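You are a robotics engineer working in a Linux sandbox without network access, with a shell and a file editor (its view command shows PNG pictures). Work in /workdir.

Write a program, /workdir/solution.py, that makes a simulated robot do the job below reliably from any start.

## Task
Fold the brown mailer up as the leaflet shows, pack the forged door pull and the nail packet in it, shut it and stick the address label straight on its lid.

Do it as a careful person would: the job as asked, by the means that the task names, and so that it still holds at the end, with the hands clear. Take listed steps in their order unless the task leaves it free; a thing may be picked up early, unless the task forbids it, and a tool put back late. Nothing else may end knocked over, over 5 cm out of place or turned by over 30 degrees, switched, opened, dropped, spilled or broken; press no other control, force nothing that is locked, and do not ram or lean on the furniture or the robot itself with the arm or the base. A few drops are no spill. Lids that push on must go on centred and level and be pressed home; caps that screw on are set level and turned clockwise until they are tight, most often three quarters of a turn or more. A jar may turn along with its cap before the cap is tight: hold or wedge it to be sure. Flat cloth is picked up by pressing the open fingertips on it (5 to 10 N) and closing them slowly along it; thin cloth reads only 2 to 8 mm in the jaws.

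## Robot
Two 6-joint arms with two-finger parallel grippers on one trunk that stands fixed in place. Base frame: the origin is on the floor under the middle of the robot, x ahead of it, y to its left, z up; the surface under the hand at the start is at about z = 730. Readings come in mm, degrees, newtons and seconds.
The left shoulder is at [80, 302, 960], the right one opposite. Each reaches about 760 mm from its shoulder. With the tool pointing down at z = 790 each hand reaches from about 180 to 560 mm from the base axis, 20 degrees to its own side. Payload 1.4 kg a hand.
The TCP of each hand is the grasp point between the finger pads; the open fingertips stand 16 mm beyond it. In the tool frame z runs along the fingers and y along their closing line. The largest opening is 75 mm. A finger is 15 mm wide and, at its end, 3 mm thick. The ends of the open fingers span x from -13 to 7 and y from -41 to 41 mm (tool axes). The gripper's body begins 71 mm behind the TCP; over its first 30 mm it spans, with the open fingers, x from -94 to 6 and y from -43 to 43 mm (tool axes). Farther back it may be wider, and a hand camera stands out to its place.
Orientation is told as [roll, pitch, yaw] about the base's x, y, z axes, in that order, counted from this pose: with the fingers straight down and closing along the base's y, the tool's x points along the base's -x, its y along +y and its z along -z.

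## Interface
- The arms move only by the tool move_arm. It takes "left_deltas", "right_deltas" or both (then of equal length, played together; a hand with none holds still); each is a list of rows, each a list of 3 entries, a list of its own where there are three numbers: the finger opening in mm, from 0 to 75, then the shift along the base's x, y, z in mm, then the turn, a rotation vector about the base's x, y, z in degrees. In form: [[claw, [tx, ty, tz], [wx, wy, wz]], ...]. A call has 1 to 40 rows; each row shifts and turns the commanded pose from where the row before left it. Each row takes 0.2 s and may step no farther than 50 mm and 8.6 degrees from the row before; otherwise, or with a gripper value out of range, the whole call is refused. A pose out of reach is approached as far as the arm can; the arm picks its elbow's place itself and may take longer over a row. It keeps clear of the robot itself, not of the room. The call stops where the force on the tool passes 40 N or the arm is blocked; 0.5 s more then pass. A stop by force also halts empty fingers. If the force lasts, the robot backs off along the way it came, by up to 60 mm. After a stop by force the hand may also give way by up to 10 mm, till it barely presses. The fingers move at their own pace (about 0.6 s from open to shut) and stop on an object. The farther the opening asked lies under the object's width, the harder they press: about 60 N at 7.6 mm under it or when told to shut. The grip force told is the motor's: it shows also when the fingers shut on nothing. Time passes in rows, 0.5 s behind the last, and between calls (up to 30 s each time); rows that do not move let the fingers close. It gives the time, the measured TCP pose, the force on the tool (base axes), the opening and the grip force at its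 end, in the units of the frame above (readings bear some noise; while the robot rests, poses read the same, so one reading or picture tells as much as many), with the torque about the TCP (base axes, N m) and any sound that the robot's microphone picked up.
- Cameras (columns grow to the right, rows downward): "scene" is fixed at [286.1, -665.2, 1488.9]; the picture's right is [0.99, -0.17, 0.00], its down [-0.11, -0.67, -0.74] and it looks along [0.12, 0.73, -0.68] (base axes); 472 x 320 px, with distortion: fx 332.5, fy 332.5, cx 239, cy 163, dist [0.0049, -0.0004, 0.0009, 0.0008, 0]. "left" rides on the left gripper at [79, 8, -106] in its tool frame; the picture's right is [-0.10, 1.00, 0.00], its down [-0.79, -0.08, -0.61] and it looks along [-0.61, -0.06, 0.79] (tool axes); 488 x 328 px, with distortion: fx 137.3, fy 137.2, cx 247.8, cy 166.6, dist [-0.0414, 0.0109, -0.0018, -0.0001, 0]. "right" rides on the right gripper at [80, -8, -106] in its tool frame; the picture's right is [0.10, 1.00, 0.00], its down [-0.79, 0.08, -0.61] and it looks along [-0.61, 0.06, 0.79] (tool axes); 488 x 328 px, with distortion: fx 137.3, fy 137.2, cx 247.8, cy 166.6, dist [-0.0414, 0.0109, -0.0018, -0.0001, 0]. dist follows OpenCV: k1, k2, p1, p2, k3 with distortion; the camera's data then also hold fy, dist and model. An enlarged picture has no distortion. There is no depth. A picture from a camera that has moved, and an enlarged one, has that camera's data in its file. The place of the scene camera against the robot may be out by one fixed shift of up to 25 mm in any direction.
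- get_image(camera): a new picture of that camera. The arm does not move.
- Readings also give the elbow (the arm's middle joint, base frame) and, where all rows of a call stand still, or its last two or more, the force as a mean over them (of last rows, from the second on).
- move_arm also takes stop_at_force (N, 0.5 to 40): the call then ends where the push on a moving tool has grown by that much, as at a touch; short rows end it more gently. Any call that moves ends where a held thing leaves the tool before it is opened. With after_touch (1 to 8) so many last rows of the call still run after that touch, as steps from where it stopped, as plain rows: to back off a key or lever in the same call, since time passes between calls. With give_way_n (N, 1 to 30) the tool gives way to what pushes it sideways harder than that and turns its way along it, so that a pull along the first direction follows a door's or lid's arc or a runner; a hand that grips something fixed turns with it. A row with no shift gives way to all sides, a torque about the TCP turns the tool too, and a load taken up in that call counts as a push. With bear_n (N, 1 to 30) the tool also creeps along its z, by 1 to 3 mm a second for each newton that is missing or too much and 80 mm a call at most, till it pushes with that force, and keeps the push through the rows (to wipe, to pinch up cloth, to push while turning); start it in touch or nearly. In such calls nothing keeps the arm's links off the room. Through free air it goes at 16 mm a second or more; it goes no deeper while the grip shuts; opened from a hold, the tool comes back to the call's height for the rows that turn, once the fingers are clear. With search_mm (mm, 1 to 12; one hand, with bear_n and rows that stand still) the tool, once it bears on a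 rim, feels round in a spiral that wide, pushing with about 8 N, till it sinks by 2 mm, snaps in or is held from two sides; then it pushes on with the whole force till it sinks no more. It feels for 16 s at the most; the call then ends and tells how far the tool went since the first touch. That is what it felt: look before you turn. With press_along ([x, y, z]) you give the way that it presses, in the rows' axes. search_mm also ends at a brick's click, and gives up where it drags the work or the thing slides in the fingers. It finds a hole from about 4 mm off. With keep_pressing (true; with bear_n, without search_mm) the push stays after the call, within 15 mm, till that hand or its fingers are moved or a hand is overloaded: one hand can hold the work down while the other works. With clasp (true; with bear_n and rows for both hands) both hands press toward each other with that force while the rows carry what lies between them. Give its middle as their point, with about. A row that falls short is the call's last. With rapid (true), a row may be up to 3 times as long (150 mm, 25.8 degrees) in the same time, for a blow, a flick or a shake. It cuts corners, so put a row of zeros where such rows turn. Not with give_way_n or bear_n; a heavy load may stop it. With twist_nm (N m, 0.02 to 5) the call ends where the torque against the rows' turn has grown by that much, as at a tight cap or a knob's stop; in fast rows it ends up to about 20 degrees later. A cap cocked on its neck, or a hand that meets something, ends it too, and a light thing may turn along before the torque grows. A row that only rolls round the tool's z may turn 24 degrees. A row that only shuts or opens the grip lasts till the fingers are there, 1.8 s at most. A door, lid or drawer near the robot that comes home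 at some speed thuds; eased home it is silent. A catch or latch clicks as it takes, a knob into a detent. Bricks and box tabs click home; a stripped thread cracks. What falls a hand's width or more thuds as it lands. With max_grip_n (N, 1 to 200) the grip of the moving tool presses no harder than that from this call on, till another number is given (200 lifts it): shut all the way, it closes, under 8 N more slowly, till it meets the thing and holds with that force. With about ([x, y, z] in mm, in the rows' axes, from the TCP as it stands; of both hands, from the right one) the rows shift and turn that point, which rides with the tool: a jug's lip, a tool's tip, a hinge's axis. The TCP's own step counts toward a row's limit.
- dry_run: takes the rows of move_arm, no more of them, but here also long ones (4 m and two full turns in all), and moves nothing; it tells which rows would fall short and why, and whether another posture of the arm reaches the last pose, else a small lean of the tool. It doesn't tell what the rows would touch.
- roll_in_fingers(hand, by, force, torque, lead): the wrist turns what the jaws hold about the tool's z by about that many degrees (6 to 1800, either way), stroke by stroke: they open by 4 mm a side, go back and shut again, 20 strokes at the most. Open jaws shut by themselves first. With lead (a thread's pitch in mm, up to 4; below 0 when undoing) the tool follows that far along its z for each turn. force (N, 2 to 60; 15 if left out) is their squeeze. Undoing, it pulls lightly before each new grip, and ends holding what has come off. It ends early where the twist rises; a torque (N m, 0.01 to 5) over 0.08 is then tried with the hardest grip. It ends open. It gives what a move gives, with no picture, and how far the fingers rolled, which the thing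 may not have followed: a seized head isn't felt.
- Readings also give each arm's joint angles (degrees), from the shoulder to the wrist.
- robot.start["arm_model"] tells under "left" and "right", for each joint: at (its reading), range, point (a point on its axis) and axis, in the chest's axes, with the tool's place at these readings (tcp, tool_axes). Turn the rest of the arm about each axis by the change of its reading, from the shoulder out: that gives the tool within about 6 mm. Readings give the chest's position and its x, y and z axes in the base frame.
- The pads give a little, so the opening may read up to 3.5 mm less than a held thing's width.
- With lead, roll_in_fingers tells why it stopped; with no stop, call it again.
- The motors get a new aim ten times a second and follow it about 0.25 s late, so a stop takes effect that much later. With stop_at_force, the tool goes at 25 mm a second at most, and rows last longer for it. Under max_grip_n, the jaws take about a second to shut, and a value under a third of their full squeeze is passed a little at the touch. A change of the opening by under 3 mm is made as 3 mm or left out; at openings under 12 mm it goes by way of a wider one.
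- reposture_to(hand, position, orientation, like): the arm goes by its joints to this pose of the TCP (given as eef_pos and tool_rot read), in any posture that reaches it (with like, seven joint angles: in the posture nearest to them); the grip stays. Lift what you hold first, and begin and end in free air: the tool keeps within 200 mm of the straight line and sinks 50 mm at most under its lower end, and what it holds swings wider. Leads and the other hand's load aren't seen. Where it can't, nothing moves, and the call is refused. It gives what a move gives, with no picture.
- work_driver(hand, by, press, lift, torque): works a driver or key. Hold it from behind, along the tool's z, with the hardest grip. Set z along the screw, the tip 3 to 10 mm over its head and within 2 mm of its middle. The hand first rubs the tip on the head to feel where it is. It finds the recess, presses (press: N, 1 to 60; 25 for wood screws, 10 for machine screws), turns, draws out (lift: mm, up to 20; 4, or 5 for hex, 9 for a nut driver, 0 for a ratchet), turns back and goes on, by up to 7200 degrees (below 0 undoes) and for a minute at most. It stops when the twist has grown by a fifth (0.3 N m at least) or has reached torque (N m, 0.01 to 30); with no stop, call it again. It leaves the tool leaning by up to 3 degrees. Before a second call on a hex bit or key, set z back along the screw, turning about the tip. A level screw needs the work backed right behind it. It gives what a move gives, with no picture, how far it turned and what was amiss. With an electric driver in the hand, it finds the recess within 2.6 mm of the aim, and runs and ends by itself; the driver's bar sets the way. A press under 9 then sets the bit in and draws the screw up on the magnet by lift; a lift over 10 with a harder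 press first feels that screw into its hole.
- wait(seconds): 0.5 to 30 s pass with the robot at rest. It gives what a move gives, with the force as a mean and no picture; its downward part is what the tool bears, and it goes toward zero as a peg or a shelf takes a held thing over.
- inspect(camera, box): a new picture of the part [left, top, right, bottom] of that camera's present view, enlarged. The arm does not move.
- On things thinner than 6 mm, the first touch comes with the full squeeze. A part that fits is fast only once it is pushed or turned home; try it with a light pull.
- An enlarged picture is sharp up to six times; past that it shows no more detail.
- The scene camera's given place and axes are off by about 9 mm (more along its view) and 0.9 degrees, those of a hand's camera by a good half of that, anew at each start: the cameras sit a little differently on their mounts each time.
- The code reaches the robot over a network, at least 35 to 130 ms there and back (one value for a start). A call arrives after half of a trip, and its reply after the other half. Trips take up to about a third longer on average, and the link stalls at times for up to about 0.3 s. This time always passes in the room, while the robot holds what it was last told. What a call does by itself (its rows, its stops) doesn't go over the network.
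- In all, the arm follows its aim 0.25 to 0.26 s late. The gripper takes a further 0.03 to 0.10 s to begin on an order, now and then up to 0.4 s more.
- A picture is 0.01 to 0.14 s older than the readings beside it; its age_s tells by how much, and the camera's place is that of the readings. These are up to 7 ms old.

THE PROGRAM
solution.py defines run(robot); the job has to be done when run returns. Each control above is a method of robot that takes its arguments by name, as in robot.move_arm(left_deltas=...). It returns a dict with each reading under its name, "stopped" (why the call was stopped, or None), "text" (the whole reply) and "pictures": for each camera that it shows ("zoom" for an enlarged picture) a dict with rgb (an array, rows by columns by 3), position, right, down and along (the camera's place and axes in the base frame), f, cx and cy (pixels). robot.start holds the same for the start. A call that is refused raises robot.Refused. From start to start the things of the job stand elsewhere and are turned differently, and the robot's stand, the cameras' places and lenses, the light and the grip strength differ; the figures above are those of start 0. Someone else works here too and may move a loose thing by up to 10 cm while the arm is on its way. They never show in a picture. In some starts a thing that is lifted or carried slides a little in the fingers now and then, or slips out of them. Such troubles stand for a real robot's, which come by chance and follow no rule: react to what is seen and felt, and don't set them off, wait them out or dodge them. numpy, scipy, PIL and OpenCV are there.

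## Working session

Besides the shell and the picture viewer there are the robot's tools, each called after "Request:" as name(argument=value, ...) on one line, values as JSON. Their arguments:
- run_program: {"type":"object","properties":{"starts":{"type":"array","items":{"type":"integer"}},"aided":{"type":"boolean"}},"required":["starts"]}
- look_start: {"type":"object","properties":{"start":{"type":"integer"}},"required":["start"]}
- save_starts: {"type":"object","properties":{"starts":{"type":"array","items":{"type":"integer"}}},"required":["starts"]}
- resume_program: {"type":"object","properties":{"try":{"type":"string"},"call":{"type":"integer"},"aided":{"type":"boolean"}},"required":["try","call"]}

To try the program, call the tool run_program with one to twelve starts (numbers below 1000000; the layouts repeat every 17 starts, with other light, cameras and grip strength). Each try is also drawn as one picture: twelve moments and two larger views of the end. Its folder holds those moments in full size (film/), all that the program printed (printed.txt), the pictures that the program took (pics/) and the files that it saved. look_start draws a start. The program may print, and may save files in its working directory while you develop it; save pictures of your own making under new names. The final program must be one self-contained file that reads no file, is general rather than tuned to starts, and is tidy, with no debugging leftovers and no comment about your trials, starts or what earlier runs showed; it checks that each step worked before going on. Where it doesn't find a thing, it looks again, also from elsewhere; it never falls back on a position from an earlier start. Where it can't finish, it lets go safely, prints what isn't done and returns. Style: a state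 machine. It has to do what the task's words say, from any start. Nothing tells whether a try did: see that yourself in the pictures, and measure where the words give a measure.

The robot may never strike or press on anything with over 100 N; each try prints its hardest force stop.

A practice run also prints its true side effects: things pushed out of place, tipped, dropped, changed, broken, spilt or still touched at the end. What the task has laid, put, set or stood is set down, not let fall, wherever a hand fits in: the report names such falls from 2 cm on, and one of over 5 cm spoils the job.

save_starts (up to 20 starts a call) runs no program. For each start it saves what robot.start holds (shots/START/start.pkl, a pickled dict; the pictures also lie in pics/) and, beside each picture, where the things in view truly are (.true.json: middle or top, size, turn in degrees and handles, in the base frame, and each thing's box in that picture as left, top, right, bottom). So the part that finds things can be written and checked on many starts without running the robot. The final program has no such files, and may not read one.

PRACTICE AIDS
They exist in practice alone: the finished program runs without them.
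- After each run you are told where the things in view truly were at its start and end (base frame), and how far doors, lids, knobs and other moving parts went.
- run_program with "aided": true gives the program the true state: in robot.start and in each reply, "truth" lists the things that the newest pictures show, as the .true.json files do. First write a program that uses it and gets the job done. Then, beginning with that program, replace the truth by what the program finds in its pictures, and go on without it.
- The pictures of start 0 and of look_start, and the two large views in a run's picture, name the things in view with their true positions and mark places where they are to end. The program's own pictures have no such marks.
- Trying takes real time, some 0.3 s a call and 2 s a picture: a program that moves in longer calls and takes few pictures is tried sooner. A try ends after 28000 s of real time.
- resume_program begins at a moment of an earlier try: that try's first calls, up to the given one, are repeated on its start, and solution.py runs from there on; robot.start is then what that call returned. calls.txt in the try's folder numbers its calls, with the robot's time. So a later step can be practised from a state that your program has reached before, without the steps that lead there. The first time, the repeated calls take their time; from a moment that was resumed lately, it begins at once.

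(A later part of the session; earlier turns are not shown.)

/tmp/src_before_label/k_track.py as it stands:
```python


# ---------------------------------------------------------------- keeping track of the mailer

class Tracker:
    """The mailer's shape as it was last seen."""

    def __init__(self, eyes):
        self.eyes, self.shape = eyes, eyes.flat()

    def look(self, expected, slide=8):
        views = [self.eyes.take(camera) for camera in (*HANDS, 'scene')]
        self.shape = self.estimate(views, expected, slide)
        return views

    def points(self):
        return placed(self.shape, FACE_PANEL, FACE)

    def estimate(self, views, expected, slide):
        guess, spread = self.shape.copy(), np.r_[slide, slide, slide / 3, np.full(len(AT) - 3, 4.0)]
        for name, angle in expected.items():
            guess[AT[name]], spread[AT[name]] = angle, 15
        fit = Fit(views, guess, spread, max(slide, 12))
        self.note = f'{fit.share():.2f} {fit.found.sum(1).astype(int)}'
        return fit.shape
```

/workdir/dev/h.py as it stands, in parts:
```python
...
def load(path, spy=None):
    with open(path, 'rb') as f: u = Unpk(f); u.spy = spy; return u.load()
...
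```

```bash
cd /workdir && cat src/x_hands.py src/k_track.py
```

```text
# ---------------------------------------------------------------- what all steps share

# Where a hand looks from at first: x, y (toward its own side), height, lean ahead and aside, and camera side.
SURVEY = [(330, 170, 290, -20, 0, 180), (400, 330, 290, -15, 0, 100), (360, 300, 160, -35, 45, -135),
          (360, 240, 130, -10, 30, -90), (380, 60, 160, -20, 50, -120), (280, -40, 240, -40, 20, -165),
          (420, -40, 130, -50, -20, -165), (380, 80, 130, -5, -15, 120), (440, 20, 160, -15, 50, 30),
          (260, 100, 160, 25, 55, 135), (330, 480, 220, -10, 0, 120)]
REST = (340, 520, 230, -10, 15, 120)
# Small panels far from the middle, by which the flat blank is dragged.
DRAG_POINTS = np.r_[both((110, 80), (110, -80), (170, 0), (98, 168), (30, 232), (50, -80)), [(0, -78)]]
# For each thing to pack: its y in the box and how far off it may lie along x and y, the fingertips' height on it,
# its width in the jaws and how much wider they open, whether it is round there, and the tilt that keeps the hand
# off the lid.
Packing = namedtuple('Packing', 'y slack height width spare round dodge')
PACKING = {'packet': Packing(19, (30, 8), 4, 35.7, 24, False, -14), 'pull': Packing(-22, (6, 9), 6, 9.3, 44, True, 0)}


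def aloft(hand, x, y, z, ahead, aside, cam):
    return Place(ZERO, 0).goal((x, SIDE[hand] * y, z), (ahead, SIDE[hand] * aside), SIDE[hand] * cam, 75)


class Worker:
    """Looks, lets go, and moves the mailer and the loose things about. `mirror` tells the side that is worked on."""

    def __init__(self, robot):
        self.rig = Rig(robot)
        self.eyes = Eyes(self.rig)
        self.bench = self.tracker = None
        self.mirror, self.packed, self.attempt, self.reached, self.unsure = 1, [], 0, set(), False
        self.posts = {hand: (None, ZERO) for hand in HANDS}

    def hinge(self, name):
        return name.replace('*', '+' if self.mirror > 0 else '-')

    def angle(self, name):
        return self.tracker.shape[AT[self.hinge(name)]]

    def lid_lean(self):
        return self.angle('back') + self.angle('lid') - 90

    def place(self):
        return Place(self.tracker.shape, self.tracker.shape[2], self.mirror)

    def sided(self, angles):
        return {self.hinge(name): angle for name, angle in dict(angles).items()}

    def look(self, expected=(), slide=4, clear=False, rivals=()):
        """Sees how the mailer stands. `expected` names the hinges that have moved, with their likely angles,
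        and `rivals` lists other sets of angles that may have come about."""
        self.tracker.look(self.sided(expected), slide, clear, rivals)
        self.map_obstacles()
        return self.place()

    def map_obstacles(self, without=None):
        self.rig.obstacles = cKDTree(np.r_[self.bench.points(without), self.tracker.points()])

    def watch(self, expected=(), slide=4, rivals=()):
        """Takes both hands back to where they see the whole mailer, and looks."""
        self.tracker.shape = self.tracker.guess(self.sided(expected))
        self.map_obstacles()
        points = self.tracker.points()
        middle = (points.min(0) + points.max(0)) / 2
        far = 215 + 0.55 * norm(points - middle).max()
        for hand in sorted(HANDS, key=lambda h: SIDE[h] * self.rig.tip(h)[1]):
            goal, target = self.posts[hand]
            if goal is not self.rig.goal[hand] or norm(target - middle) > 25:
                self.face(hand, middle, far, (115, 145, 85)[self.attempt % 3] * SIDE[hand])
                self.posts[hand] = self.rig.goal[hand], middle
        if self.unsure:
            expected, slide, self.unsure = {name: self.angle(name) for name in self.tracker.in_play}, 10, False
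        return self.look(expected, slide, True, rivals)

    def face(self, hand, *sight):
        """Takes an idle hand to where it sees a point."""
        try:
            self.rig.travel(hand, self.eyes.vantage(hand, *sight))
        except Trouble:
            self.retire(OTHER[hand])
            self.rig.travel(hand, self.eyes.vantage(hand, *sight))

    def let_go(self):
        """Opens the hands that carry nothing a little, and draws those that are near something back the way they point."""
        rig = self.rig
        for hand in sorted([h for h in HANDS if not len(rig.cargo[h])], key=lambda h: rig.goal[h].push.any()):
            p, R = rig.pose(hand)
            here = Goal(p, R, min(75, rig.width(hand) + 18 * (rig.width(hand) > 1)), ZERO, ZERO)
            with suppress(Trouble):
                rig.go(hand, here, here, max_grip_n=200)
            gaps = rig.gaps(hand, rig.joints(hand)[None], here.claw)[0]
            with suppress(Trouble):
                if gaps[1:4].min() < 0:
                    rig.go(hand, here.shifted(-45 * R[:, 2] + 15 * UP), speed=12)
                elif gaps[-1] < 20:
                    rig.go(hand, here.shifted(vec(0, 30 * SIDE[hand], 15)), speed=12)

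    def station(self, stage, *mirrors):
        """Brings the mailer to a place that suits a stage; gives the hand that works and the other."""
        for attempt in range(12):
            self.watch(slide=10 if attempt else 4)
            shape = self.tracker.shape
            options = [(mirror, *self.bench.stations(stage, mirror, shape)) for mirror in mirrors]
            self.mirror, places, merit, blocked = max(options, key=lambda option: option[2].max())
            mirrors = [self.mirror]
            best = merit.argmax()
            if merit[0] > merit[best] - 2 - 0.3 * attempt or len(between(shape[:3], places[best])) < 3 + attempt // 4:
                best = 0
            legs, in_way = self.bench.way(shape, places[best]) if best else ([places[:1]], [])
            in_way += [name for name in blocked if blocked[name][best]]
            if in_way:
                swept = carried(np.concatenate(legs), rim_of(shape)).reshape(-1, 3)
                self.transfer(in_way[0], lambda: self.bench.parking(in_way[0], swept))
            elif best:
                path = legs[0] if norm((legs[0][-1] - legs[0][0]) / (12, 12, 3)) > 1 else legs[1]
                (self.carry if self.angle('front') > 45 else self.drag)(path)
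            else:
                return hands_of(stage, self.mirror)
        raise Trouble('the mailer does not get to its place')

    def drag(self, path):
        """Slides the flat blank along as much of a path as two fingertips can take it."""
        rig = self.rig
        points = carried(path, np.c_[DRAG_POINTS, np.full(len(DRAG_POINTS), TABLE + 2)])
        things, axes, leeway, balls = cKDTree(self.bench.points()), {}, {}, {}
        for hand, arm in rig.arms.items():
            axes[hand] = Rz(azimuth(arm.shoulder - points)) @ Place(ZERO, 0).goal(ZERO, lean=(4, 0)).R
            leeway[hand], balls[hand] = posture(arm, points - axes[hand] @ vec(1, 0, 16), axes[hand], 0)
            leeway[hand] = np.min([leeway[hand] - 5, clearance(things, balls[hand], RADII) - 6,
                                   points[..., 0] - self.bench.edge - 5], 0)
        spread = norm(DRAG_POINTS[:, None] - DRAG_POINTS)
        worst = np.minimum.accumulate(np.minimum(np.minimum(leeway['left'][:, :, None], leeway['right'][:, None]),
                                                 apart(balls['left'][:, :, None], balls['right'][:, None]) - 14))
        count = (worst > 0).sum(0) * (spread > 150)
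        pair = np.unravel_index((count + worst[-1].clip(0, 10) / 20 + spread.clip(0, 270) / 300).argmax(), count.shape)
        if count[pair] < 2:
            raise Trouble('no hold on the blank')
        ways = {h: [Goal(p, R, 0, vec(1, 0, 16), ZERO) for p, R in zip(points[:count[pair], k], axes[h][:, k])]
                for h, k in zip(HANDS, pair)}
        self.approach({h: way[0].shifted(50 * UP) for h, way in ways.items()})
        rig.press({h: way[0] for h, way in ways.items()}, 17)
        rig.move({h: [b._replace(push=10 * unit(b.p - a.p) + rig.goal[h].push) for a, b in zip(way, way[1:])]
                  for h, way in ways.items()}, speed=10)
        rig.move({h: [way[-1].shifted(z * UP) for z in (6, 50)] for h, way in ways.items()})
        self.tracker.shape[:3] = path[0] + 0.88 * (path[count[pair] - 1] - path[0])

    def carry(self, path):
        """Takes the box by its front wall along as much of a path as one hand can."""
        rig, things = self.rig, cKDTree(self.bench.points())
        z, claw = (28, 34) if self.packed else (14, 44)
        grips = [dict(x=x, lean=lean, cam=cam, wall=self.angle('front'))
                 for x in (0, -30, 30) for lean in (10, -10, 25, -25) for cam in (0, 180)]
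        origin, choices = Place(ZERO, 0), []
        for hand, arm in rig.arms.items():
            low, high = ([posture(arm, *poses_at(path, [clamp(origin, height, **grip) for grip in grips]))
                          for height in (z, 85)])
            leeway = np.minimum(low[0], clearance(things, low[1], RADII) - 8)
            worst = np.minimum(np.minimum.accumulate(leeway), np.minimum(high[0], high[0][0]))
            choices += [(k + min(worst[k, g], 12) / 13 - g / 300, hand, grips[g], k) for k, g in np.argwhere(worst > 2)]
        _, hand, grip, last = max(choices, key=lambda choice: choice[0], default=(0, None, None, 0))
        if not last:
            raise Trouble('no hold on the box')
        places = [Place(place, place[2]) for place in path[:last + 1]]
        self.retire(OTHER[hand])
        self.take_wall(hand, places[0], z, claw, **grip)
        rig.go(hand, *[clamp(P, z, **grip).shifted(3 * UP) for P in places], clamp(places[-1], z, **grip),
               speed=15, spin=5)
        self.tracker.shape[:3] = path[last]
        self.leave_wall(hand, places[-1], z, claw, **grip)

    def approach(self, goals):
        """Takes one idle hand or both to their goals. The other hand makes room if need be."""
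        def room(hand):
            end = self.rig.arms[hand].reading(goals[hand])
            return self.rig.gaps(hand, end[None], goals[hand].claw)[0, -1]

        for hand in sorted(goals, key=room, reverse=True):
            idle = self.rig.goal[OTHER[hand]] is not goals.get(OTHER[hand])
            if idle and room(hand) < 0:
                self.retire(OTHER[hand])
            try:
                self.rig.travel(hand, goals[hand])
            except NoWay:
                if not idle:
                    raise
                self.retire(OTHER[hand])
                self.rig.travel(hand, goals[hand])

    def retire(self, hand):
        rest = aloft(hand, *REST)
        self.rig.travel(hand, rest._replace(claw=0) if len(self.rig.cargo[hand]) else rest)

    def take_wall(self, hand, P, z, claw, **grip):
        self.approach({hand: clamp(P, 85, claw, **grip)})
        self.rig.go(hand, clamp(P, 62, claw, **grip))
        self.rig.go(hand, clamp(P, z, claw, **grip), speed=12)
        if not 1 < self.rig.grip(hand, 0) < 6:
            raise Trouble('the front wall is not in the jaws')

    def leave_wall(self, hand, P, z, claw, **grip):
        self.rig.go(hand, clamp(P, z, **grip), speed=5)
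        self.rig.grip(hand, claw - 4)
        self.rig.go(hand, clamp(P, 85, claw - 4, **grip))

    def views_of(self, hand, target, far, sides, points=None, high=68):
        """Pictures of a point from these azimuths, counted toward the hand's own side, with the mailer masked."""
        views = []
        for side in sides:
            self.face(hand, target, far, side * SIDE[hand], high)
            views.append(self.glance(hand, points))
        return views

    def glance(self, hand, points=None):
        view, mailer = self.eyes.take(hand, points), self.tracker.points()
        view.hide(np.r_[[ZERO], mailer[mailer[:, 2] > TABLE + 8]])
        return view

    def in_box(self, place):
        return self.angle('outer*') > 45 and (abs(self.place().local(place.origin)[:2]) < (85, 54)).all()

    def seek_in_box(self, hand, name):
        P = self.place()
        front, floor = SIDE[hand] * (P.yaw - 90), P.world(grid((-95, 95), (-65, 65), [0]))
        views = self.views_of(hand, P.origin, 240, (front - 30, front + 30), floor, 80)
        xs, ys = (at + span(105, 1.5) for at in P.xy)
        inside = (abs(P.local(plane(xs, ys, 0))[..., :2]) < (62, 42)).all(-1)
        place, score = find(views, 'boxed ' + name, xs, ys, np.arange(0, 180, 2.5), CARD, inside)
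        log('boxed', name, P.local(place.origin), wrap(2 * (place.yaw - P.yaw)) / 2, round(score, 2), Place(SPY.truth['brown mailer']['centre'], SPY.truth['brown mailer']['yaw']).local(SPY.truth[{'pull': 'forged door pull', 'packet': 'nail packet'}[name]]['centre']))
        return place if score > THINGS[name].least else None

    def spot(self, name):
        """Finds a loose thing from close by: where it was last seen, in the box, or where a look all round shows it."""
        for where in ('near', 'box', 'all round', 'near'):
            last, place = self.bench.places[name], None
            hand = 'left' if last.xy[1] > -20 else 'right'
            if where == 'all round':
                place = seek([view for h in HANDS for y in (100, 350) for view in self.views_of(
                    h, vec(440, SIDE[h] * y, TABLE), 320, (160, 100))], name, *WHOLE_BENCH)
            elif self.in_box(last) or where == 'box' and self.angle('outer*') > 45:
                place = self.seek_in_box(hand, name)
            elif where == 'near':
                place = seek(self.views_of(hand, last.origin + 15 * UP, 200, (150, 100)), name, last.xy, (150, 150))
            if place:
                self.bench.places[name] = place
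                self.map_obstacles()
                if where != 'all round':
                    return hand, place
        raise Trouble(f'the {name} is not found')

    def grasp(self, hand, name, start, target):
        """The best way to take a thing at one place and set it down at another, as a function for the goals at
        each; or None. Only outside the box may the hand tilt across the thing."""
        packing, boxed = PACKING[name], (self.in_box(start), self.in_box(target))

        def ends(flip, cam, lean, tilt):
            def at(place, tilt, height):
                height += packing.width / 2 * sin(abs(tilt))
                return lambda z, claw=0: place.goal((0, 0, height + z), (lean, tilt), cam, claw)

            side = -1 if flip else 1
            return (at(Place(start.xy, start.yaw + flip), tilt + packing.dodge * boxed[0] * side * facing, packing.height + CARD * boxed[0]),
                    at(target, tilt * packing.round + packing.dodge * boxed[1], packing.height + CARD * boxed[1]))

        facing = np.sign(cos(start.yaw - self.place().yaw))
        options = grid((0, 180), (0, 180), span(40, 10), [0] if any(boxed) else span(36 if packing.round else 12, 12))
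        goals = [end(z) for option in options for end in ends(*option) for z in (0, 72)]
        leeway, balls = posture(self.rig.arms[hand], *poses_at(ZERO[None], goals), packing.width + 22)
        body, radii = balls[..., 10:, :], RADII[10:]
        room = np.min([leeway, clearance(self.rig.obstacles, body, radii) + 2, (body[..., 2] - radii).min(-1) - TABLE - 30],
                      0).reshape(-1, 4).min(1)
        best = (room.clip(None, 12) - abs(options[:, 2:]).sum(1) / 10).argmax()
        log('grasp', options[best], room[best])
        return ends(*options[best]) if room[best] > 0 else None

    def transfer(self, name, where):
        """Picks a loose thing up and sets it down at the place that `where` gives. If no grip serves both places,
        it is only brought nearer. Gives the hand that did it."""
        rig, width = self.rig, PACKING[name].width
        hand, found = self.spot(name)
        self.retire(OTHER[hand])
        self.map_obstacles(without=name)
        target = where()
        ends = self.grasp(hand, name, found, target)
        if not ends:
            target = self.bench.parking(name, self.tracker.points())
            ends = self.grasp(hand, name, found, target)
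        if not ends:
            raise Trouble(f'the {name} is out of reach')
        pick, lay = ends
        claw = width + (20 if self.in_box(found) else PACKING[name].spare)
        rig.travel(hand, pick(72, 75))
        if self.attempt < 3 and not self.in_box(found) and has_moved([self.glance(hand)], name, found):
            raise Trouble(f'the {name} has been moved')
        rig.go(hand, pick(58, claw), pick(32, claw), speed=15)
        rig.go(hand, pick(0, claw), speed=10)
        if abs(rig.grip(hand, 0) - width) > 4:
            raise Trouble(f'the {name} is not in the jaws')
        rig.cargo[hand] = (outline_of(name, found)[::4] - pick(0).tcp()) @ pick(0).R
        try:
            rig.go(hand, pick(72), speed=15)
            rig.travel(hand, lay(72))
            rig.go(hand, lay(10), speed=10)
            self.set_down(hand, name, lay)
        except Trouble:
            self.bench.places[name] = Place(rig.tip(hand), found.yaw)
            if abs(rig.width(hand) - width) < 4:
                rig.go(hand, rig.goal[hand]._replace(p=rig.tip(hand) * [1, 1, 0] + pick(72).p * UP), speed=12)
                rig.travel(hand, pick(72))
                rig.go(hand, pick(10), speed=10)
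                self.set_down(hand, name, pick)
            rig.cargo[hand] = NOTHING
            raise
        return hand

    def set_down(self, hand, name, goal):
        rig, width = self.rig, PACKING[name].width
        rig.go(hand, goal(-1.5), speed=3)
        if abs(rig.width(hand) - width) > 4:
            raise Trouble(f'the {name} has slipped out of the jaws')
        rig.cargo[hand] = NOTHING
        self.bench.places[name] = Place(goal(0).p, azimuth(np.cross(goal(0).R[:, 1], UP)))
        rig.grip(hand, width + 13)
        rig.go(hand, goal(75, width + 13), speed=15)


# ---------------------------------------------------------------- keeping track of the mailer

# For each kind of hinge: the angles that it can stand at, in steps that move its far edge by a few millimetres.
SWING = {'front': (0, 165, 6), 'back': (0, 165, 2.5), 'lid': (-40, 95, 2.5), 'tuck': (-30, 125, 7),
         'front ear': (-80, 150, 7), 'back ear': (-80, 150, 7), 'wing': (-20, 170, 7), 'outer': (0, 95, 4),
         'top': (0, 105, 6), 'inner': (0, 110, 7)}
GOOD_SHARE = 0.6


def support(views, nudges, shape):
    """How well pictures bear a shape out: the edges found, less those missed, less card that is not there."""
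    total, face = 0, placed(shape, FACE_PANEL[::2], FACE[::2])
    for view, nudge in zip(views, nudges):
        pairs = match(view, shape, nudge, 4)
        if pairs:
            total += ((pairs.merit - 0.35) * np.where(pairs.edges.backed, 0.5, 1)).sum()
        card, light, depth = (sample(image, view.pixels(face, nudge)) for image in (view.card, view.light, view.depth))
        total -= 2 * (0.4 - card)[(card < 0.4) & (light > view.gloom) & (depth > norm(face - view.position))].sum()
    return total


def sought(views, shape, moves, width):
    """The shape, shifted and turned by that one of these moves which suits the pictures best."""
    return shape + np.r_[moves[search(views, shape, moves, width).argmax()], np.zeros(len(shape) - 3)]


class Tracker:
    """The mailer's shape as it was last seen. `locked` names the hinges that can no longer move, and `in_play`
    those that the work in hand may move."""

    def __init__(self, eyes):
        self.eyes, self.shape, self.locked, self.in_play = eyes, eyes.flat(), set(), []

    def points(self):
        return placed(self.shape, FACE_PANEL, FACE)

    def guess(self, angles):
        shape = self.shape.copy()
        shape[[AT[name] for name in angles]] = list(angles.values())
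        return shape

    def lock(self, angles):
        self.shape = self.guess(angles)
        self.locked.update(angles)

    def look(self, expected, slide, clear, rivals):
        """Fits the shape to new pictures. Only with a clear view are hinges swung through all their angles.
        If little is found, the mailer is sought in a wide circle."""
        guess, others = self.guess(expected), [self.guess(angles) for angles in rivals]
        points = placed(np.stack([self.shape, guess, *others]), RIM_PANEL, RIM).reshape(-1, 3)
        views = [self.eyes.take(camera, points) for camera in self.eyes.cameras]
        fit = self.estimate(views, guess, expected, slide, clear)
        if rivals:
            others = [self.refine(views, other, angles, slide, False) for other, angles in zip(others, rivals)]
            fit = max(fit, *others, key=lambda fit: support(views, fit.nudges, fit.shape))
        if fit.share() < 0.3:
            views = [self.eyes.take(camera) for camera in self.eyes.cameras]
            guess = sought(views, guess, grid(span(140, 10), span(140, 10), span(42, 6)), 9)
            fit = max(fit, self.estimate(views, guess, expected, 10, clear), key=Fit.share)
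        if fit.share() < 0.25:
            raise Trouble('the mailer is not seen')
        self.shape = fit.shape

    def estimate(self, views, guess, moved, slide, clear):
        """The best of a fit from the guess and, if that is poor, of one from a place nearby and one with more hinges free."""
        fit = self.refine(views, guess, moved, slide, clear)
        if clear and fit.share() < GOOD_SHARE:
            nearby = sought(views, guess, grid(span(36, 4), span(36, 4), span(12, 3)), 5)
            fit = max(fit, self.refine(views, nearby, moved, 4, clear), key=Fit.share)
        if clear and fit.share() < GOOD_SHARE:
            fit = max(fit, self.refine(views, fit.shape, self.in_play, 4, clear), key=Fit.share)
        return fit

    def refine(self, views, guess, moved, slide, swing):
        spread = vec(slide, slide, slide / 3, *[0 if name in self.locked else 8 if name in moved else 2 for name in NAMES[1:]])
        fit = Fit(views, guess, spread, 5 + 1.5 * slide)
        shape = fit.shape.copy()
        for name in [name for name in NAMES[1:] if swing and name in moved and name not in self.locked]:
            angles = np.r_[shape[AT[name]], np.arange(*SWING[name.rstrip('+-')])]
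            trials = shape + np.outer(angles - angles[0], np.eye(len(AT))[AT[name]])
            surprise = np.minimum(((angles - guess[AT[name]]) / 15) ** 2, 7)
            shape = trials[(vec(*[support(views, fit.nudges, trial) for trial in trials]) - surprise).argmax()]
        changed = abs(shape - fit.shape) > 0
        return Fit(views, np.where(changed, shape, guess), spread, 7, shape) if changed.any() else fit
```

```bash
cd /workdir && cat tr pv; sed -n 1,60p dev/tv.py; ./tr 097_start31 741 792 | cut -c1-220
```

```text
#!/bin/bash
# ./tr RUN from to : compact trace
awk -v a=$2 -v b=$3 '{n=$1; sub(/^#/,"",n); if (n+0>0) c=n+0; if (c>=a && c<=b) print}' runs/$1/trace.txt | sed 's/move_arm //; s/step:[0-9]*\///; s/ [0-9]*s / /; s/\[ */[/g; s/  */ /g; s/ $//' | tr '\n' ';'; echo
#!/usr/bin/env python3
"""./pv RUN cols scale calls... : montage of logged pictures (a call number, or a-b)"""
import sys,pickle,numpy as np,cv2
from PIL import Image
L=pickle.load(open(f'/workdir/runs/{sys.argv[1]}/log.pkl','rb')); cols,sc=int(sys.argv[2]),float(sys.argv[3]); ims=[]
for a in sys.argv[4:]:
    lo,hi=int(a.split('-')[0]),int(a.split('-')[-1])
    for l in L:
        if lo<=l['n']<=hi:
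            im=cv2.resize(l['pic']['rgb'],(int(488*sc),int(328*sc)),interpolation=cv2.INTER_AREA if sc<1 else cv2.INTER_CUBIC); cv2.putText(im,f"{l['n']} {l['cam']}",(3,14),0,.45,(255,255,0),1); ims.append(im)
while len(ims)%cols: ims.append(ims[0]*0)
Image.fromarray(np.vstack([np.hstack(ims[k:k+cols]) for k in range(0,len(ims),cols)])).save('/workdir/v/m.png')
"""python3 dev/tv.py RUN n[:t] ... : draws the fitted (or, with :t, true) shape on the three views of looks"""
import sys; ARGS=sys.argv[1:]; sys.argv=sys.argv[:1]
exec(open('/workdir/dev/track.py').read())
run=ARGS[0]; K,views,eyes=looks_of(run); ims=[]
try: C={o['n']:o for o in pickle.load(open(f'/workdir/v/chain_{run}.pkl','rb'))}
except Exception: C={}
for a in ARGS[1:]:
    n=int(a.split(':')[0]); k=[k for k in K if k['n']==n][0]; V=views(k); shape=k['true'] if ':t' in a else C.get(n,k)['got']
    fit=Fit(V,shape,np.zeros(len(AT)),6)
    for v,nd,m in zip(V,fit.nudges,fit.matches):
        if os.environ.get('CAMS') and v.camera[0] not in os.environ['CAMS']: continue
        uv=v.pixels(placed(shape,RIM_PANEL,RIM),nd); uv=uv[(abs(uv)<900).all(1)]; lo,hi=uv.min(0).clip(0)-8,np.minimum(uv.max(0),v.light.shape[::-1])+8; c,h=(lo+hi)/2,max((hi-lo)/[1.33,1])/2; up=180/h
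        M=np.array([[up,0,240-up*c[0]],[0,up,180-up*c[1]]]); im=cv2.warpAffine(np.dstack([(v.card.clip(0,1)*255).astype(np.uint8)]*3) if ':c' in a else v.rgb,M,(480,360),flags=cv2.INTER_CUBIC); e=edges_of(v,shape)
        for p,b in zip(v.pixels(placed(shape,RIM_PANEL[e.index],e.flat),nd),e.backed): cv2.circle(im,tuple(np.rint(M@[*p,1]).astype(int)),1,(0,255,255) if b else (0,255,0),-1)
        cv2.putText(im,a+' '+v.camera,(3,14),0,.5,(255,255,0),1); ims.append(im)
montage(ims,int(os.environ.get('COLS',3)))
#741 steer_in (363,70,-92) fr89 ba92 li53 tu62 fe+90 be+90 w+96 o+90 t+81 i+98 fe-90 be-90 w-98 o-90 t-81 i-98 ERR [-0. 2.4 0.7] 0.61;743 shut:624/steer_in:643 lF[-8 1 2] g0.0 rF[2 3 1] g38.1;744 shut:624/steer_in:644 lF
```

```bash
cd /workdir && awk '/== shut/{f=1} f' runs/097_start31/trace.txt | sed -n 28,80p | cut -c1-210; ls runs/097_start31 runs/097_start31/film
```

```text
748 1466s move_arm shut:624/steer_in:645 lF[ 2  3 16] g0.0 rF[2 4 1] g38.3  
749 1466s move_arm shut:624/steer_in:645 lF[ 2  3 15] g0.0 rF[1 3 2] g38.3  
750 1468s move_arm shut:624/steer_in:645 lF[ 2  3 15] g0.0 rF[-6 -1  5] g38.3  
751 1468s move_arm shut:624/steer_in:645 lF[ 1  2 15] g0.0 rF[-6  0  6] g38.5  
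752 1469s move_arm shut:624/steer_in:645 lF[ 1  4 16] g0.0 rF[-8 -3  3] g38.5  
#755 steer_in (363,70,-92) fr89 ba92 li64 tu92 fe+90 be+90 w+96 o+90 t+81 i+98 fe-90 be-90 w-97 o-90 t-81 i-98 ERR [-0.   1.2  0.4] 0.64 
756 1483s move_arm shut:624/steer_in:648 lF[ 2  3 15] g0.0 rF[-12  -6   3] g38.5  
#759 steer_in (363,70,-92) fr90 ba92 li65 tu95 fe+90 be+90 w+96 o+90 t+81 i+98 fe-90 be-90 w-97 o-90 t-81 i-98 ERR [0.2 1.  1.1] 0.47 lid:25 tuck:-12 BAD
760 1498s move_arm shut:624/steer_in:648 lF[ 3  3 16] g0.0 rF[-11  -7   4] g38.5  
#763 steer_in (363,70,-92) fr90 ba92 li65 tu95 fe+90 be+90 w+96 o+90 t+81 i+98 fe-90 be-90 w-97 o-90 t-81 i-98 ERR [0.2 1.3 0.8] 0.51 
bend 7
764 1512s move_arm shut:624/steer_in:656 lF[ 3  3 15] g0.0 rF[-5 -1  7] g38.5  
765 1513s move_arm shut:624/steer_in:656 lF[ 3  1 15] g0.0 rF[-7  0  8] g38.5  
766 1514s move_arm shut:624/steer_in:656 lF[ 2  2 15] g0.0 rF[-9  1  8] g38.7  
767 1515s move_arm shut:624/steer_in:656 lF[ 3  4 15] g0.0 rF[-8 -2  9] g38.7  
768 1516s move_arm shut:624/steer_in:656 lF[ 3  4 16] g0.0 rF[-5 -2 11] g39.2  
769 1517s move_arm shut:624/steer_in:656 lF[ 2  3 15] g0.0 rF[-5  0 11] g38.9  
770 1521s move_arm shut:624/steer_in:657 lF[ 2  3 15] g0.0 rF[-1 -3  3] g66.0  
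771 1522s move_arm shut:624/steer_in:658 lF[ 1  0 -3] g0.0 rF[0 0 4] g66.0  
772 1525s move_arm step:779/shut:626 lF[ 0  0 -3] g0.0 rF[-2 -5 24] g65.8  
773 1534s wait step:779/shut:627 lF[ 0 -2 -2] g0.0 rF[-2 -4 24] g65.8  
774 1536s move_arm step:779/shut:628 lF[ 1  0 -2] g0.0 rF[ 0  0 -4] g66.0  
776 1538s move_arm watch:69/face:78 lF[ 1 -1 -1] g0.0 rF[ 0 -1 -4] g75.0  
778 1542s move_arm watch:69/face:78 lF[ 6 -1  0] g75.0 rF[ 0 -2 -3] g75.0  
#781 watch (363,70,-92) fr91 ba91 li53 tu46 fe+90 be+90 w+96 o+90 t+81 i+98 fe-90 be-90 w-97 o-90 t-81 i-98 ERR [0.3 1.4 1.1] 0.64 
TROUBLE shut Trouble('the lid does not stay shut')
782 1553s move_arm step:784/let_go:90 lF[ 1  0 -1] g75.0 rF[ 0  0 -2] g75.0  
783 1554s move_arm step:784/let_go:90 lF[ 1  0 -1] g75.0 rF[4 6 0] g75.0  
== shut @783 cpu 376
785 1556s move_arm watch:69/face:78 lF[ 2  0 -1] g75.0 rF[-1 -8 -2] g75.0  
787 1558s move_arm watch:69/face:78 lF[ 5 -2  1] g75.0 rF[-2 -6 -2] g75.0  
#790 watch (363,70,-92) fr91 ba91 li53 tu46 fe+90 be+90 w+96 o+90 t+81 i+98 fe-90 be-90 w-97 o-90 t-81 i-98 ERR [0.5 0.2 1.1] 0.66 
792 1569s move_arm approach:180/retire:190 lF[-5 -6 -3] g75.0 rF[ 0 -5  0] g75.0  
793 1572s move_arm steer_in:638/approach:182 lF[-4 -4 -2] g75.0 rF[-7 -5 -1] g38.1  
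794 1573s move_arm shut:624/steer_in:639 lF[-3 -3 -2] g75.0 rF[ 0 -1  4] g38.1  
795 1575s move_arm shut:624/steer_in:641 lF[-3 -3 -3] g75.0 rF[ 5  4 -1] g38.1  
#798 steer_in (364,71,-92) fr91 ba91 li57 tu51 fe+90 be+90 w+96 o+90 t+81 i+98 fe-90 be-90 w-97 o-90 t-81 i-98 ERR [0.2 1.9 1. ] 0.57 
800 1593s move_arm shut:624/steer_in:643 lF[-7  2  1] g0.0 rF[ 2  2 -1] g38.1  
801 1595s move_arm shut:624/steer_in:644 lF[0 1 4] g0.0 rF[ 3  2 -1] g38.1  
802 1596s move_arm shut:624/steer_in:644 lF[-4  5 16] g0.0 rF[1 2 0] g38.1  
803 1597s move_arm shut:624/steer_in:644 lF[ 5  2 19] g0.0 rF[ 1  1 -1] g38.1  
804 1598s move_arm shut:624/steer_in:644 lF[-1  5 21] g0.0 rF[ 2  2 -1] g38.1  
805 1599s move_arm shut:624/steer_in:645 lF[ 2  4 20] g0.0 rF[3 4 0] g38.1  
806 1600s move_arm shut:624/steer_in:645 lF[ 2  4 21] g0.0 rF[ 1  5 -2] g38.3  
807 1601s move_arm shut:624/steer_in:645 lF[ 2  4 20] g0.0 rF[ 0  4 -1] g38.3  
808 1602s move_arm shut:624/steer_in:645 lF[ 2  4 20] g0.0 rF[-3 -4  2] g38.1  
809 1603s move_arm shut:624/steer_in:645 lF[ 2  4 21] g0.0 rF[ 4  4 -2] g38.1  
810 1604s move_arm shut:624/steer_in:645 lF[ 2  4 21] g0.0 rF[ 4  4 -2] g38.1  
#813 steer_in (364,71,-92) fr91 ba91 li72 tu56 fe+90 be+90 w+96 o+90 t+81 i+98 fe-90 be-90 w-97 o-90 t-81 i-98 ERR [0.  2.5 0.6] 0.54 
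814 1620s move_arm shut:624/steer_in:648 lF[ 2  3 21] g0.0 rF[-4 -6  2] g38.1  
#817 steer_in (364,71,-92) fr90 ba91 li71 tu56 fe+90 be+90 w+96 o+90 t+81 i+98 fe-90 be-90 w-97 o-90 t-81 i-98 ERR [-0.1  2.1  0.7] 0.57 
818 1636s move_arm shut:624/steer_in:648 lF[ 1  4 21] g0.0 rF[-4 -5  3] g38.1  
#821 steer_in (364,71,-92) fr90 ba91 li70 tu56 fe+90 be+90 w+96 o+90 t+81 i+98 fe-90 be-90 w-97 o-90 t-81 i-98 ERR [0.  1.8 0.6] 0.60 
runs/097_start31:
calls.txt
ck_0.pkl
ck_153.pkl
ck_213.pkl
ck_235.pkl
ck_291.pkl
ck_354.pkl
ck_402.pkl
ck_467.pkl
ck_48.pkl
ck_516.pkl
ck_558.pkl
ck_585.pkl
ck_627.pkl
ck_667.pkl
ck_709.pkl
ck_783.pkl
ck_825.pkl
ck_863.pkl
ck_902.pkl
ck_944.pkl
film
film.png
log.pkl
looks.pkl
moves.pkl
pics
printed.txt
solution.py
trace.txt

runs/097_start31/film:
00_0s.png
01_45s.png
02_122s.png
03_203s.png
04_316s.png
05_463s.png
06_647s.png
07_843s.png
08_1069s.png
09_1319s.png
10_1636s.png
11_1947s.png
```

```bash
cd /workdir && ./pv 097_start31 3 1 739-741 753-755 761-763 && python3 - <<'E'
import pickle
L=pickle.load(open('/workdir/runs/097_start31/moves.pkl','rb'))
print(type(L), len(L)); 
l=L[0] if isinstance(L,list) else None
print(l.keys() if isinstance(l,dict) else l)
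E
cat dev/cm.py
```

```text
<class 'list'> 584
dict_keys(['n', 'cmd', 'k', 'tag', 'r'])
import sys; ARGS=sys.argv[1:]; sys.argv=sys.argv[:1]
exec(open('/workdir/dev/env.py').read())
run,lo,hi,h=ARGS[0],int(ARGS[1]),int(ARGS[2]),ARGS[3]
M=pickle.load(open(f'/workdir/runs/{run}/moves.pkl','rb')); job=load(f'/workdir/runs/{run}/ck_{checkpoints(run)[-1]}.pkl')['job']; rig=job.rig; arm=rig.arms[h]
for m in M:
    if lo<=m['n']<=hi and h+'_deltas' in m['k']:
        p,R=m['cmd'][h]
        for c,d,w in m['k'][h+'_deltas']: p=p+d; R=turn(np.array(w))@R
        rig.state=m['r']; q=rig.joints(h); qc,room=arm.solve(p,R); pm,Rm=rig.read(h)
        print(m['n'],len(m['k'][h+'_deltas']),'cmd',p,'miss',pm-p,turn_of(Rm@R.T),'qc',qc,'dq',q-qc,'room',round(room),'F',m['r'][h+'_wrist_force'],m['r'][h+'_moment'])
```

View /workdir/v/m.png

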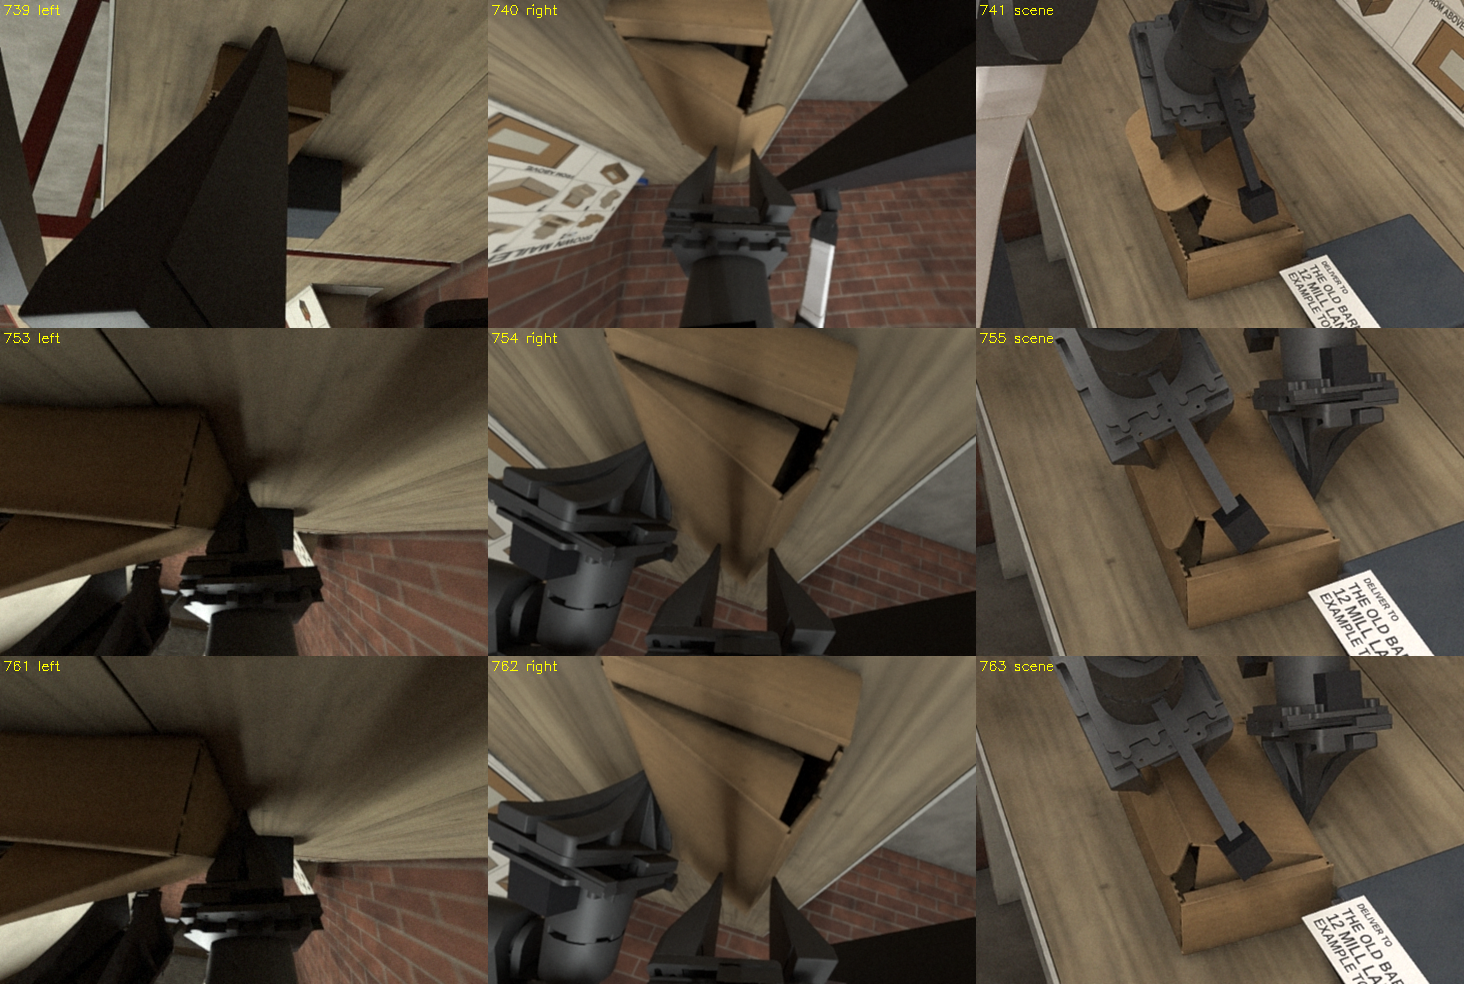

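```bash
cd /workdir && for r in runs/088_* runs/097_*; do n=$(basename $r); echo -n "$n: "; awk '/== shut/{f=1} /== take_label/{f=0} f' $r/trace.txt | grep -E "^#.*steer_in|bend|TROUBLE" | head -7 | sed -E 's/^#[0-9]+ steer_in (\([^)]*\)).* li([-0-9]+) tu([-0-9]+).*ERR \[([^]]*)\] *[0-9.]+(.*)/\2|\3 \5/; s/TROUBLE shut Trouble//' | tr '\n' ';' | cut -c1-170; echo; done; sed -n '/def follow/,/def press/p' src/c_rig.py
```

```text
088_start13: bend 123.0;('the lid does not stay shut');bend 114.0;('the lid does not stay shut');bend 123.0;('the lid does not stay shut');bend 110.0;

088_start14: bend 114.0;

088_start17: bend 105;('stopped in row 21 (right hand): the force on the tool passed its limit at 41 N (the readings are from after the stop); the commanded pose is now the measured o

088_start19: bend 110.85285734580754;

088_start20: bend 105;

088_start22: bend 114.0;('the lid does not stay shut');bend 112.32813472004257;('stopped in row 23 (right hand): the force on the tool passed its limit at 40 N (the readings are from 

088_start23: bend 114.0;('the lid does not stay shut');bend 105;('the lid does not stay shut');bend 110.94541727352535;

088_start24: bend 112.0873281099272;

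088_start26: bend 114.0;

088_start29: bend 123.0;

088_start32: bend 110.6953515662649;('the lid does not stay shut');bend 105;('the lid does not stay shut');bend 105;

088_start8: bend 110.0;

097_start18: 51|69  ;('right hand out of reach, approached as far as the arm can');51|71  ;56|102  ;bend 0;

097_start21: 49|71  ;55|107  ;bend 0;

097_start27: 51|68  ;56|99  ;bend 0;

097_start28: 51|72  ;56|105  ;bend 0;

097_start30: 50|64  ;56|100  ;bend 0;

097_start31: 53|62  ;64|92  ;65|95  lid:25 tuck:-12 BAD;65|95  ;bend 7;('the lid does not stay shut');57|51  ;

097_start33: 
097_start34: 
097_start36: 50|68  ;56|102  ;bend 0;

097_start37: 48|66  ;54|99  ;52|112  tuck:-11 ;bend 3.5;

097_start41: 49|72  ;55|101  ;bend 0;

097_start46: 49|70  ;55|106  ;bend 0;

    def follow(self, hand, path, speed=6, limit=18, every=2, again=0, pause=0, onward=False):
        """Plays a path against a load: after every few goals, the aim is moved by what the tip still lacks.
        A path that goes onward from the last one keeps what that had gathered."""
        bias = self.bias[hand] if onward else ZERO
        for first in [*range(0, len(path), every), *[len(path)] * again]:
            part = path[first:first + every] or path[-1:]
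            self.go(hand, *[goal.shifted(bias) for goal in part], speed=speed)
            if pause:
                self.wait(pause)
            self.bias[hand] = bias
            bias = bias + 0.75 * (part[-1].p - self.tip(hand))
            bias = bias * min(1, limit / max(norm(bias), 1e-6))

    def press(self, goals, force):
```

```bash
cd /workdir && cat dev/tp.py; sed -n 1,135p src/c_rig.py
```

```text
"""tips in the box frame during shut: python3 dev/tp.py RUN..."""
import sys; ARGS=sys.argv[1:]; sys.argv=sys.argv[:1]
exec(open('/workdir/dev/env.py').read())
for run in ARGS:
    M=pickle.load(open(f'/workdir/runs/{run}/moves.pkl','rb')); job=load(f'/workdir/runs/{run}/ck_{checkpoints(run)[-1]}.pkl')['job']; rig=job.rig
    K=[k for k in pickle.load(open(f'/workdir/runs/{run}/looks.pkl','rb')) if 'shut' in k['where'] and 'watch' not in k['where']][:4]; out=[]
    for k in K:
        m=[m for m in M if m['n']<k['n']][-1]; rig.state=m['r']; h=min(HANDS,key=lambda h:abs(rig.width(h)-38)); P=Place(k['true'],k['true'][2])
        p,R=rig.pose(h); T=sorted([P.local(p+R@vec(1,s*19,16)) for s in (1,-1)],key=lambda t:t[1]); A={n:k['true'][AT[n]] for n in ('back','lid','tuck')}
        o=folded('tuck',(0,209.5,0),A); e=unit(folded('tuck',(0,239.5,0),A)-o); nrm=unit(folded('tuck',(0,209.5,-5),A)-o); ol=folded('lid',(0,209.5,0),A); nl=unit(folded('lid',(0,209.5,-5),A)-ol)
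        out.append(f"({A['lid']:.0f},{A['tuck']:.0f}) tip{T[0][1:].round().astype(int)} r{(T[0]-o)@e:.0f} n{(T[0]-o)@nrm:.0f} far{(T[1]-ol)@nl:.0f}")
    print(run[-7:],' | '.join(out))
P=Place(ZERO,0)
for s in ((49,77,3),(53,87),(56,97),(57,105),(58,114),(61,117),(66,118),(72,113)):
    g=on_tuck(P,*s); print(s,P.local(g.p)[1:].round(),P.local(g.p+g.R@(g.tip*[0,-2,0]))[1:].round(),end='; ')


# ---------------------------------------------------------------- moving

OPEN = 8    # jaws that are told to stay this far apart hold nothing, so they lose nothing when card springs out of them


class Rig:
    """Both arms, moved by goals. `obstacles` holds the points that free moves keep clear of, and `cargo` those
    of what a hand carries, in its tool's frame."""

    def __init__(self, robot):
        self.robot, self.state = robot, robot.start
        self.arms = {h: Arm(robot.start, h) for h in HANDS}
        self.command, self.aim, self.slack, self.droop = {}, {}, {}, dict.fromkeys(HANDS, np.zeros(6))
        for hand in HANDS:
            self.relax(hand)
        self.claw = {h: float(np.clip(round(self.width(h)), 0, 75)) for h in HANDS}
        self.goal = {h: Goal(*self.pose(h), self.claw[h], ZERO, ZERO) for h in HANDS}
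        self.obstacles = cKDTree([ZERO])
        self.cargo = dict.fromkeys(HANDS, NOTHING)
        self.bias = {h: ZERO for h in HANDS}
        self.in_air = dict.fromkeys(HANDS, True)
        self.clicks = 0

    def read(self, hand):
        angles = Rotation.from_euler('xyz', self.state[hand + '_tool_rot'], degrees=True)
        return vec(*self.state[hand + '_eef_pos']), angles.as_matrix() @ DOWN

    def joints(self, hand):
        return self.arms[hand].solve(*self.read(hand))[0]

    def pose(self, hand, load=ZERO):
        arm = self.arms[hand]
        return arm.truly(self.joints(hand), arm.errors, load)

    def tip(self, hand):
        p, R = self.pose(hand)
        return p + R @ self.goal[hand].tip

    def force(self, hand):
        return vec(*self.state[hand + '_wrist_force'])

    def width(self, hand):
        return self.state[hand + '_gripper_width']

    def balls(self, hand):
        arm = self.arms[hand]
        return arm.cover(arm.bent(self.joints(hand), arm.errors), self.width(hand))

    def call(self, control, **arguments):
        """Gives the reason if the call has been cut short."""
        self.state = getattr(self.robot, control)(**arguments)
        self.clicks += 'click' in self.state.get('heard', '')
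        return self.state['stopped'] or next((key for key in self.state if 'out of reach' in key), None)

    def relax(self, hand):
        """Goes on from where the arm is, as the robot does after a stop."""
        self.command[hand], self.aim[hand], self.slack[hand] = self.read(hand), self.joints(hand), np.zeros(6)

    def lead(self, hand, q):
        """The pose to command so that the joints come to rest at these angles, in spite of friction and droop."""
        self.slack[hand] = np.clip(self.slack[hand] + (q - self.aim[hand]) / LAG, -1, 1)
        self.aim[hand] = q
        return self.arms[hand].forward(q + LAG * self.slack[hand] - self.droop[hand])[:2]

    def play(self, paths, speed, spin, **options):
        """Plays a list of (joint angles, opening) for each hand named."""
        paths = {h: [(*self.lead(h, q), claw) for q, claw in path] for h, path in paths.items()}
        now, rows, poses = dict(self.command), {h: [] for h in paths}, {h: [] for h in paths}
        for i in range(max(map(len, paths.values()))):
            ends = {h: path[min(i, len(path) - 1)] for h, path in paths.items()}
            steps = {h: (p - now[h][0], turn_of(R @ now[h][1].T)) for h, (p, R, _) in ends.items()}
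            count = int(max(max(norm(d) / speed, norm(w) / spin) for d, w in steps.values())) + 1
            for h, (d, w) in steps.items():
                rows[h] += [[float(ends[h][2]), (d / count).tolist(), (w / count).tolist()]] * count
                poses[h] += [(now[h][0] + d * t, turn(w * t) @ now[h][1]) for t in np.arange(1, count + 1) / count]
                now[h] = ends[h][:2]
        for first in range(0, len(next(iter(rows.values()))), 40):
            part = slice(first, first + 40)
            stop = self.call('move_arm', **{h + '_deltas': rows[h][part] for h in paths}, **options)
            for h in paths:
                self.command[h], self.claw[h] = poses[h][part][-1], rows[h][part][-1][0]
            if stop:
                for h in paths:
                    self.relax(h)
                raise Trouble(stop)

    def move(self, paths, speed=30, spin=7, **options):
        """Plays a list of goals for each hand named; speed and spin are mm and degrees a row."""
        readings = {h: [(self.arms[h].reading(g), g.claw) for g in path] for h, path in paths.items()}
        self.goal.update({h: path[-1] for h, path in paths.items()})
        self.in_air.update(dict.fromkeys(paths, False))
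        try:
            self.play(readings, speed, spin, **options)
        except Trouble as stop:
            if 'held thing' not in stop.args[0] or min(path[-1].claw for path in paths.values()) < OPEN:
                raise
            rest = {h: path[np.argmin([abs(q - self.joints(h)).sum() for q, _ in path]):] for h, path in readings.items()}
            self.play(rest, speed, spin, **options)

    def go(self, hand, *goals, **options):
        self.move({hand: list(goals)}, **options)

    def gaps(self, hand, q, claw):
        """What is left beyond the margins to the joints' limits, the things, the table, the trunk and the other arm."""
        arm, other = self.arms[hand], OTHER[hand]
        read, true = arm.cover(q, claw), arm.cover(arm.bent(q, arm.errors), claw)
        near = np.minimum(norm(true[:, :, None] - self.balls(other)),
                          norm(read[:, :, None] - self.arms[other].cover(self.joints(other), self.width(other))))
        gaps = [self.obstacles.query(true, distance_upper_bound=120)[0].clip(0, 120) - 20, true[..., 2] - TABLE - 20,
                in_bounds(read) - 12, norm((read - arm.shoulder)[..., :2]) - 70,
                (near - RADII).min(-1) - 15]
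        p, R = arm.truly(q, arm.errors)
        cargo = p[:, None] + np.r_[[ZERO], self.cargo[hand]] @ inverse(R)
        load = np.minimum(self.obstacles.query(cargo, distance_upper_bound=120)[0], cargo[..., 2] - TABLE).min(-1)
        return np.stack([arm.room(q) - 6, load - 15, *[(gap - RADII).min(-1) for gap in gaps]], -1)

    def route(self, hand, start, end, claw, caution):
        """Joint angles between which straight moves are free, with room to spare round the things if that can be had.
        `caution` is added to the margin from the other arm."""
        arm, chance = self.arms[hand], np.random.default_rng(0)
        p, R = arm.forward(np.stack([start, end]))[:2]
        steps = np.outer((45, 90), unit(np.delete(grid(*[span(1, 1)] * 3), 13, 0))).reshape(-1, 3)
        porches = np.concatenate(arm.solve(p[:, None] + steps, R[:, None] + np.zeros((len(steps), 3, 3)))[0])
        for spare, growth, spread in ((16, 1.2, 20), (7, 0.7, 30), (0, 0.4, 20), (0, 0.4, 40)):
            along = chance.uniform(-0.3, 1.3, (400, 1)).clip(0, 1)
            vias = start + along * (end - start) + chance.random((400, 1)) * chance.normal(0, spread, (400, 6))
            margins, growths = vec(0, spare, spare, 0, 0, 0, caution), vec(0.4, growth, growth, *[0.4] * 4)
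            corners = self.detour(hand, start, end, claw, np.r_[porches, vias], margins, growths)
            if corners:
                return corners
        raise NoWay(f'no free way for the {hand} hand')

    def detour(self, hand, start, end, claw, vias, margins, growths):
```

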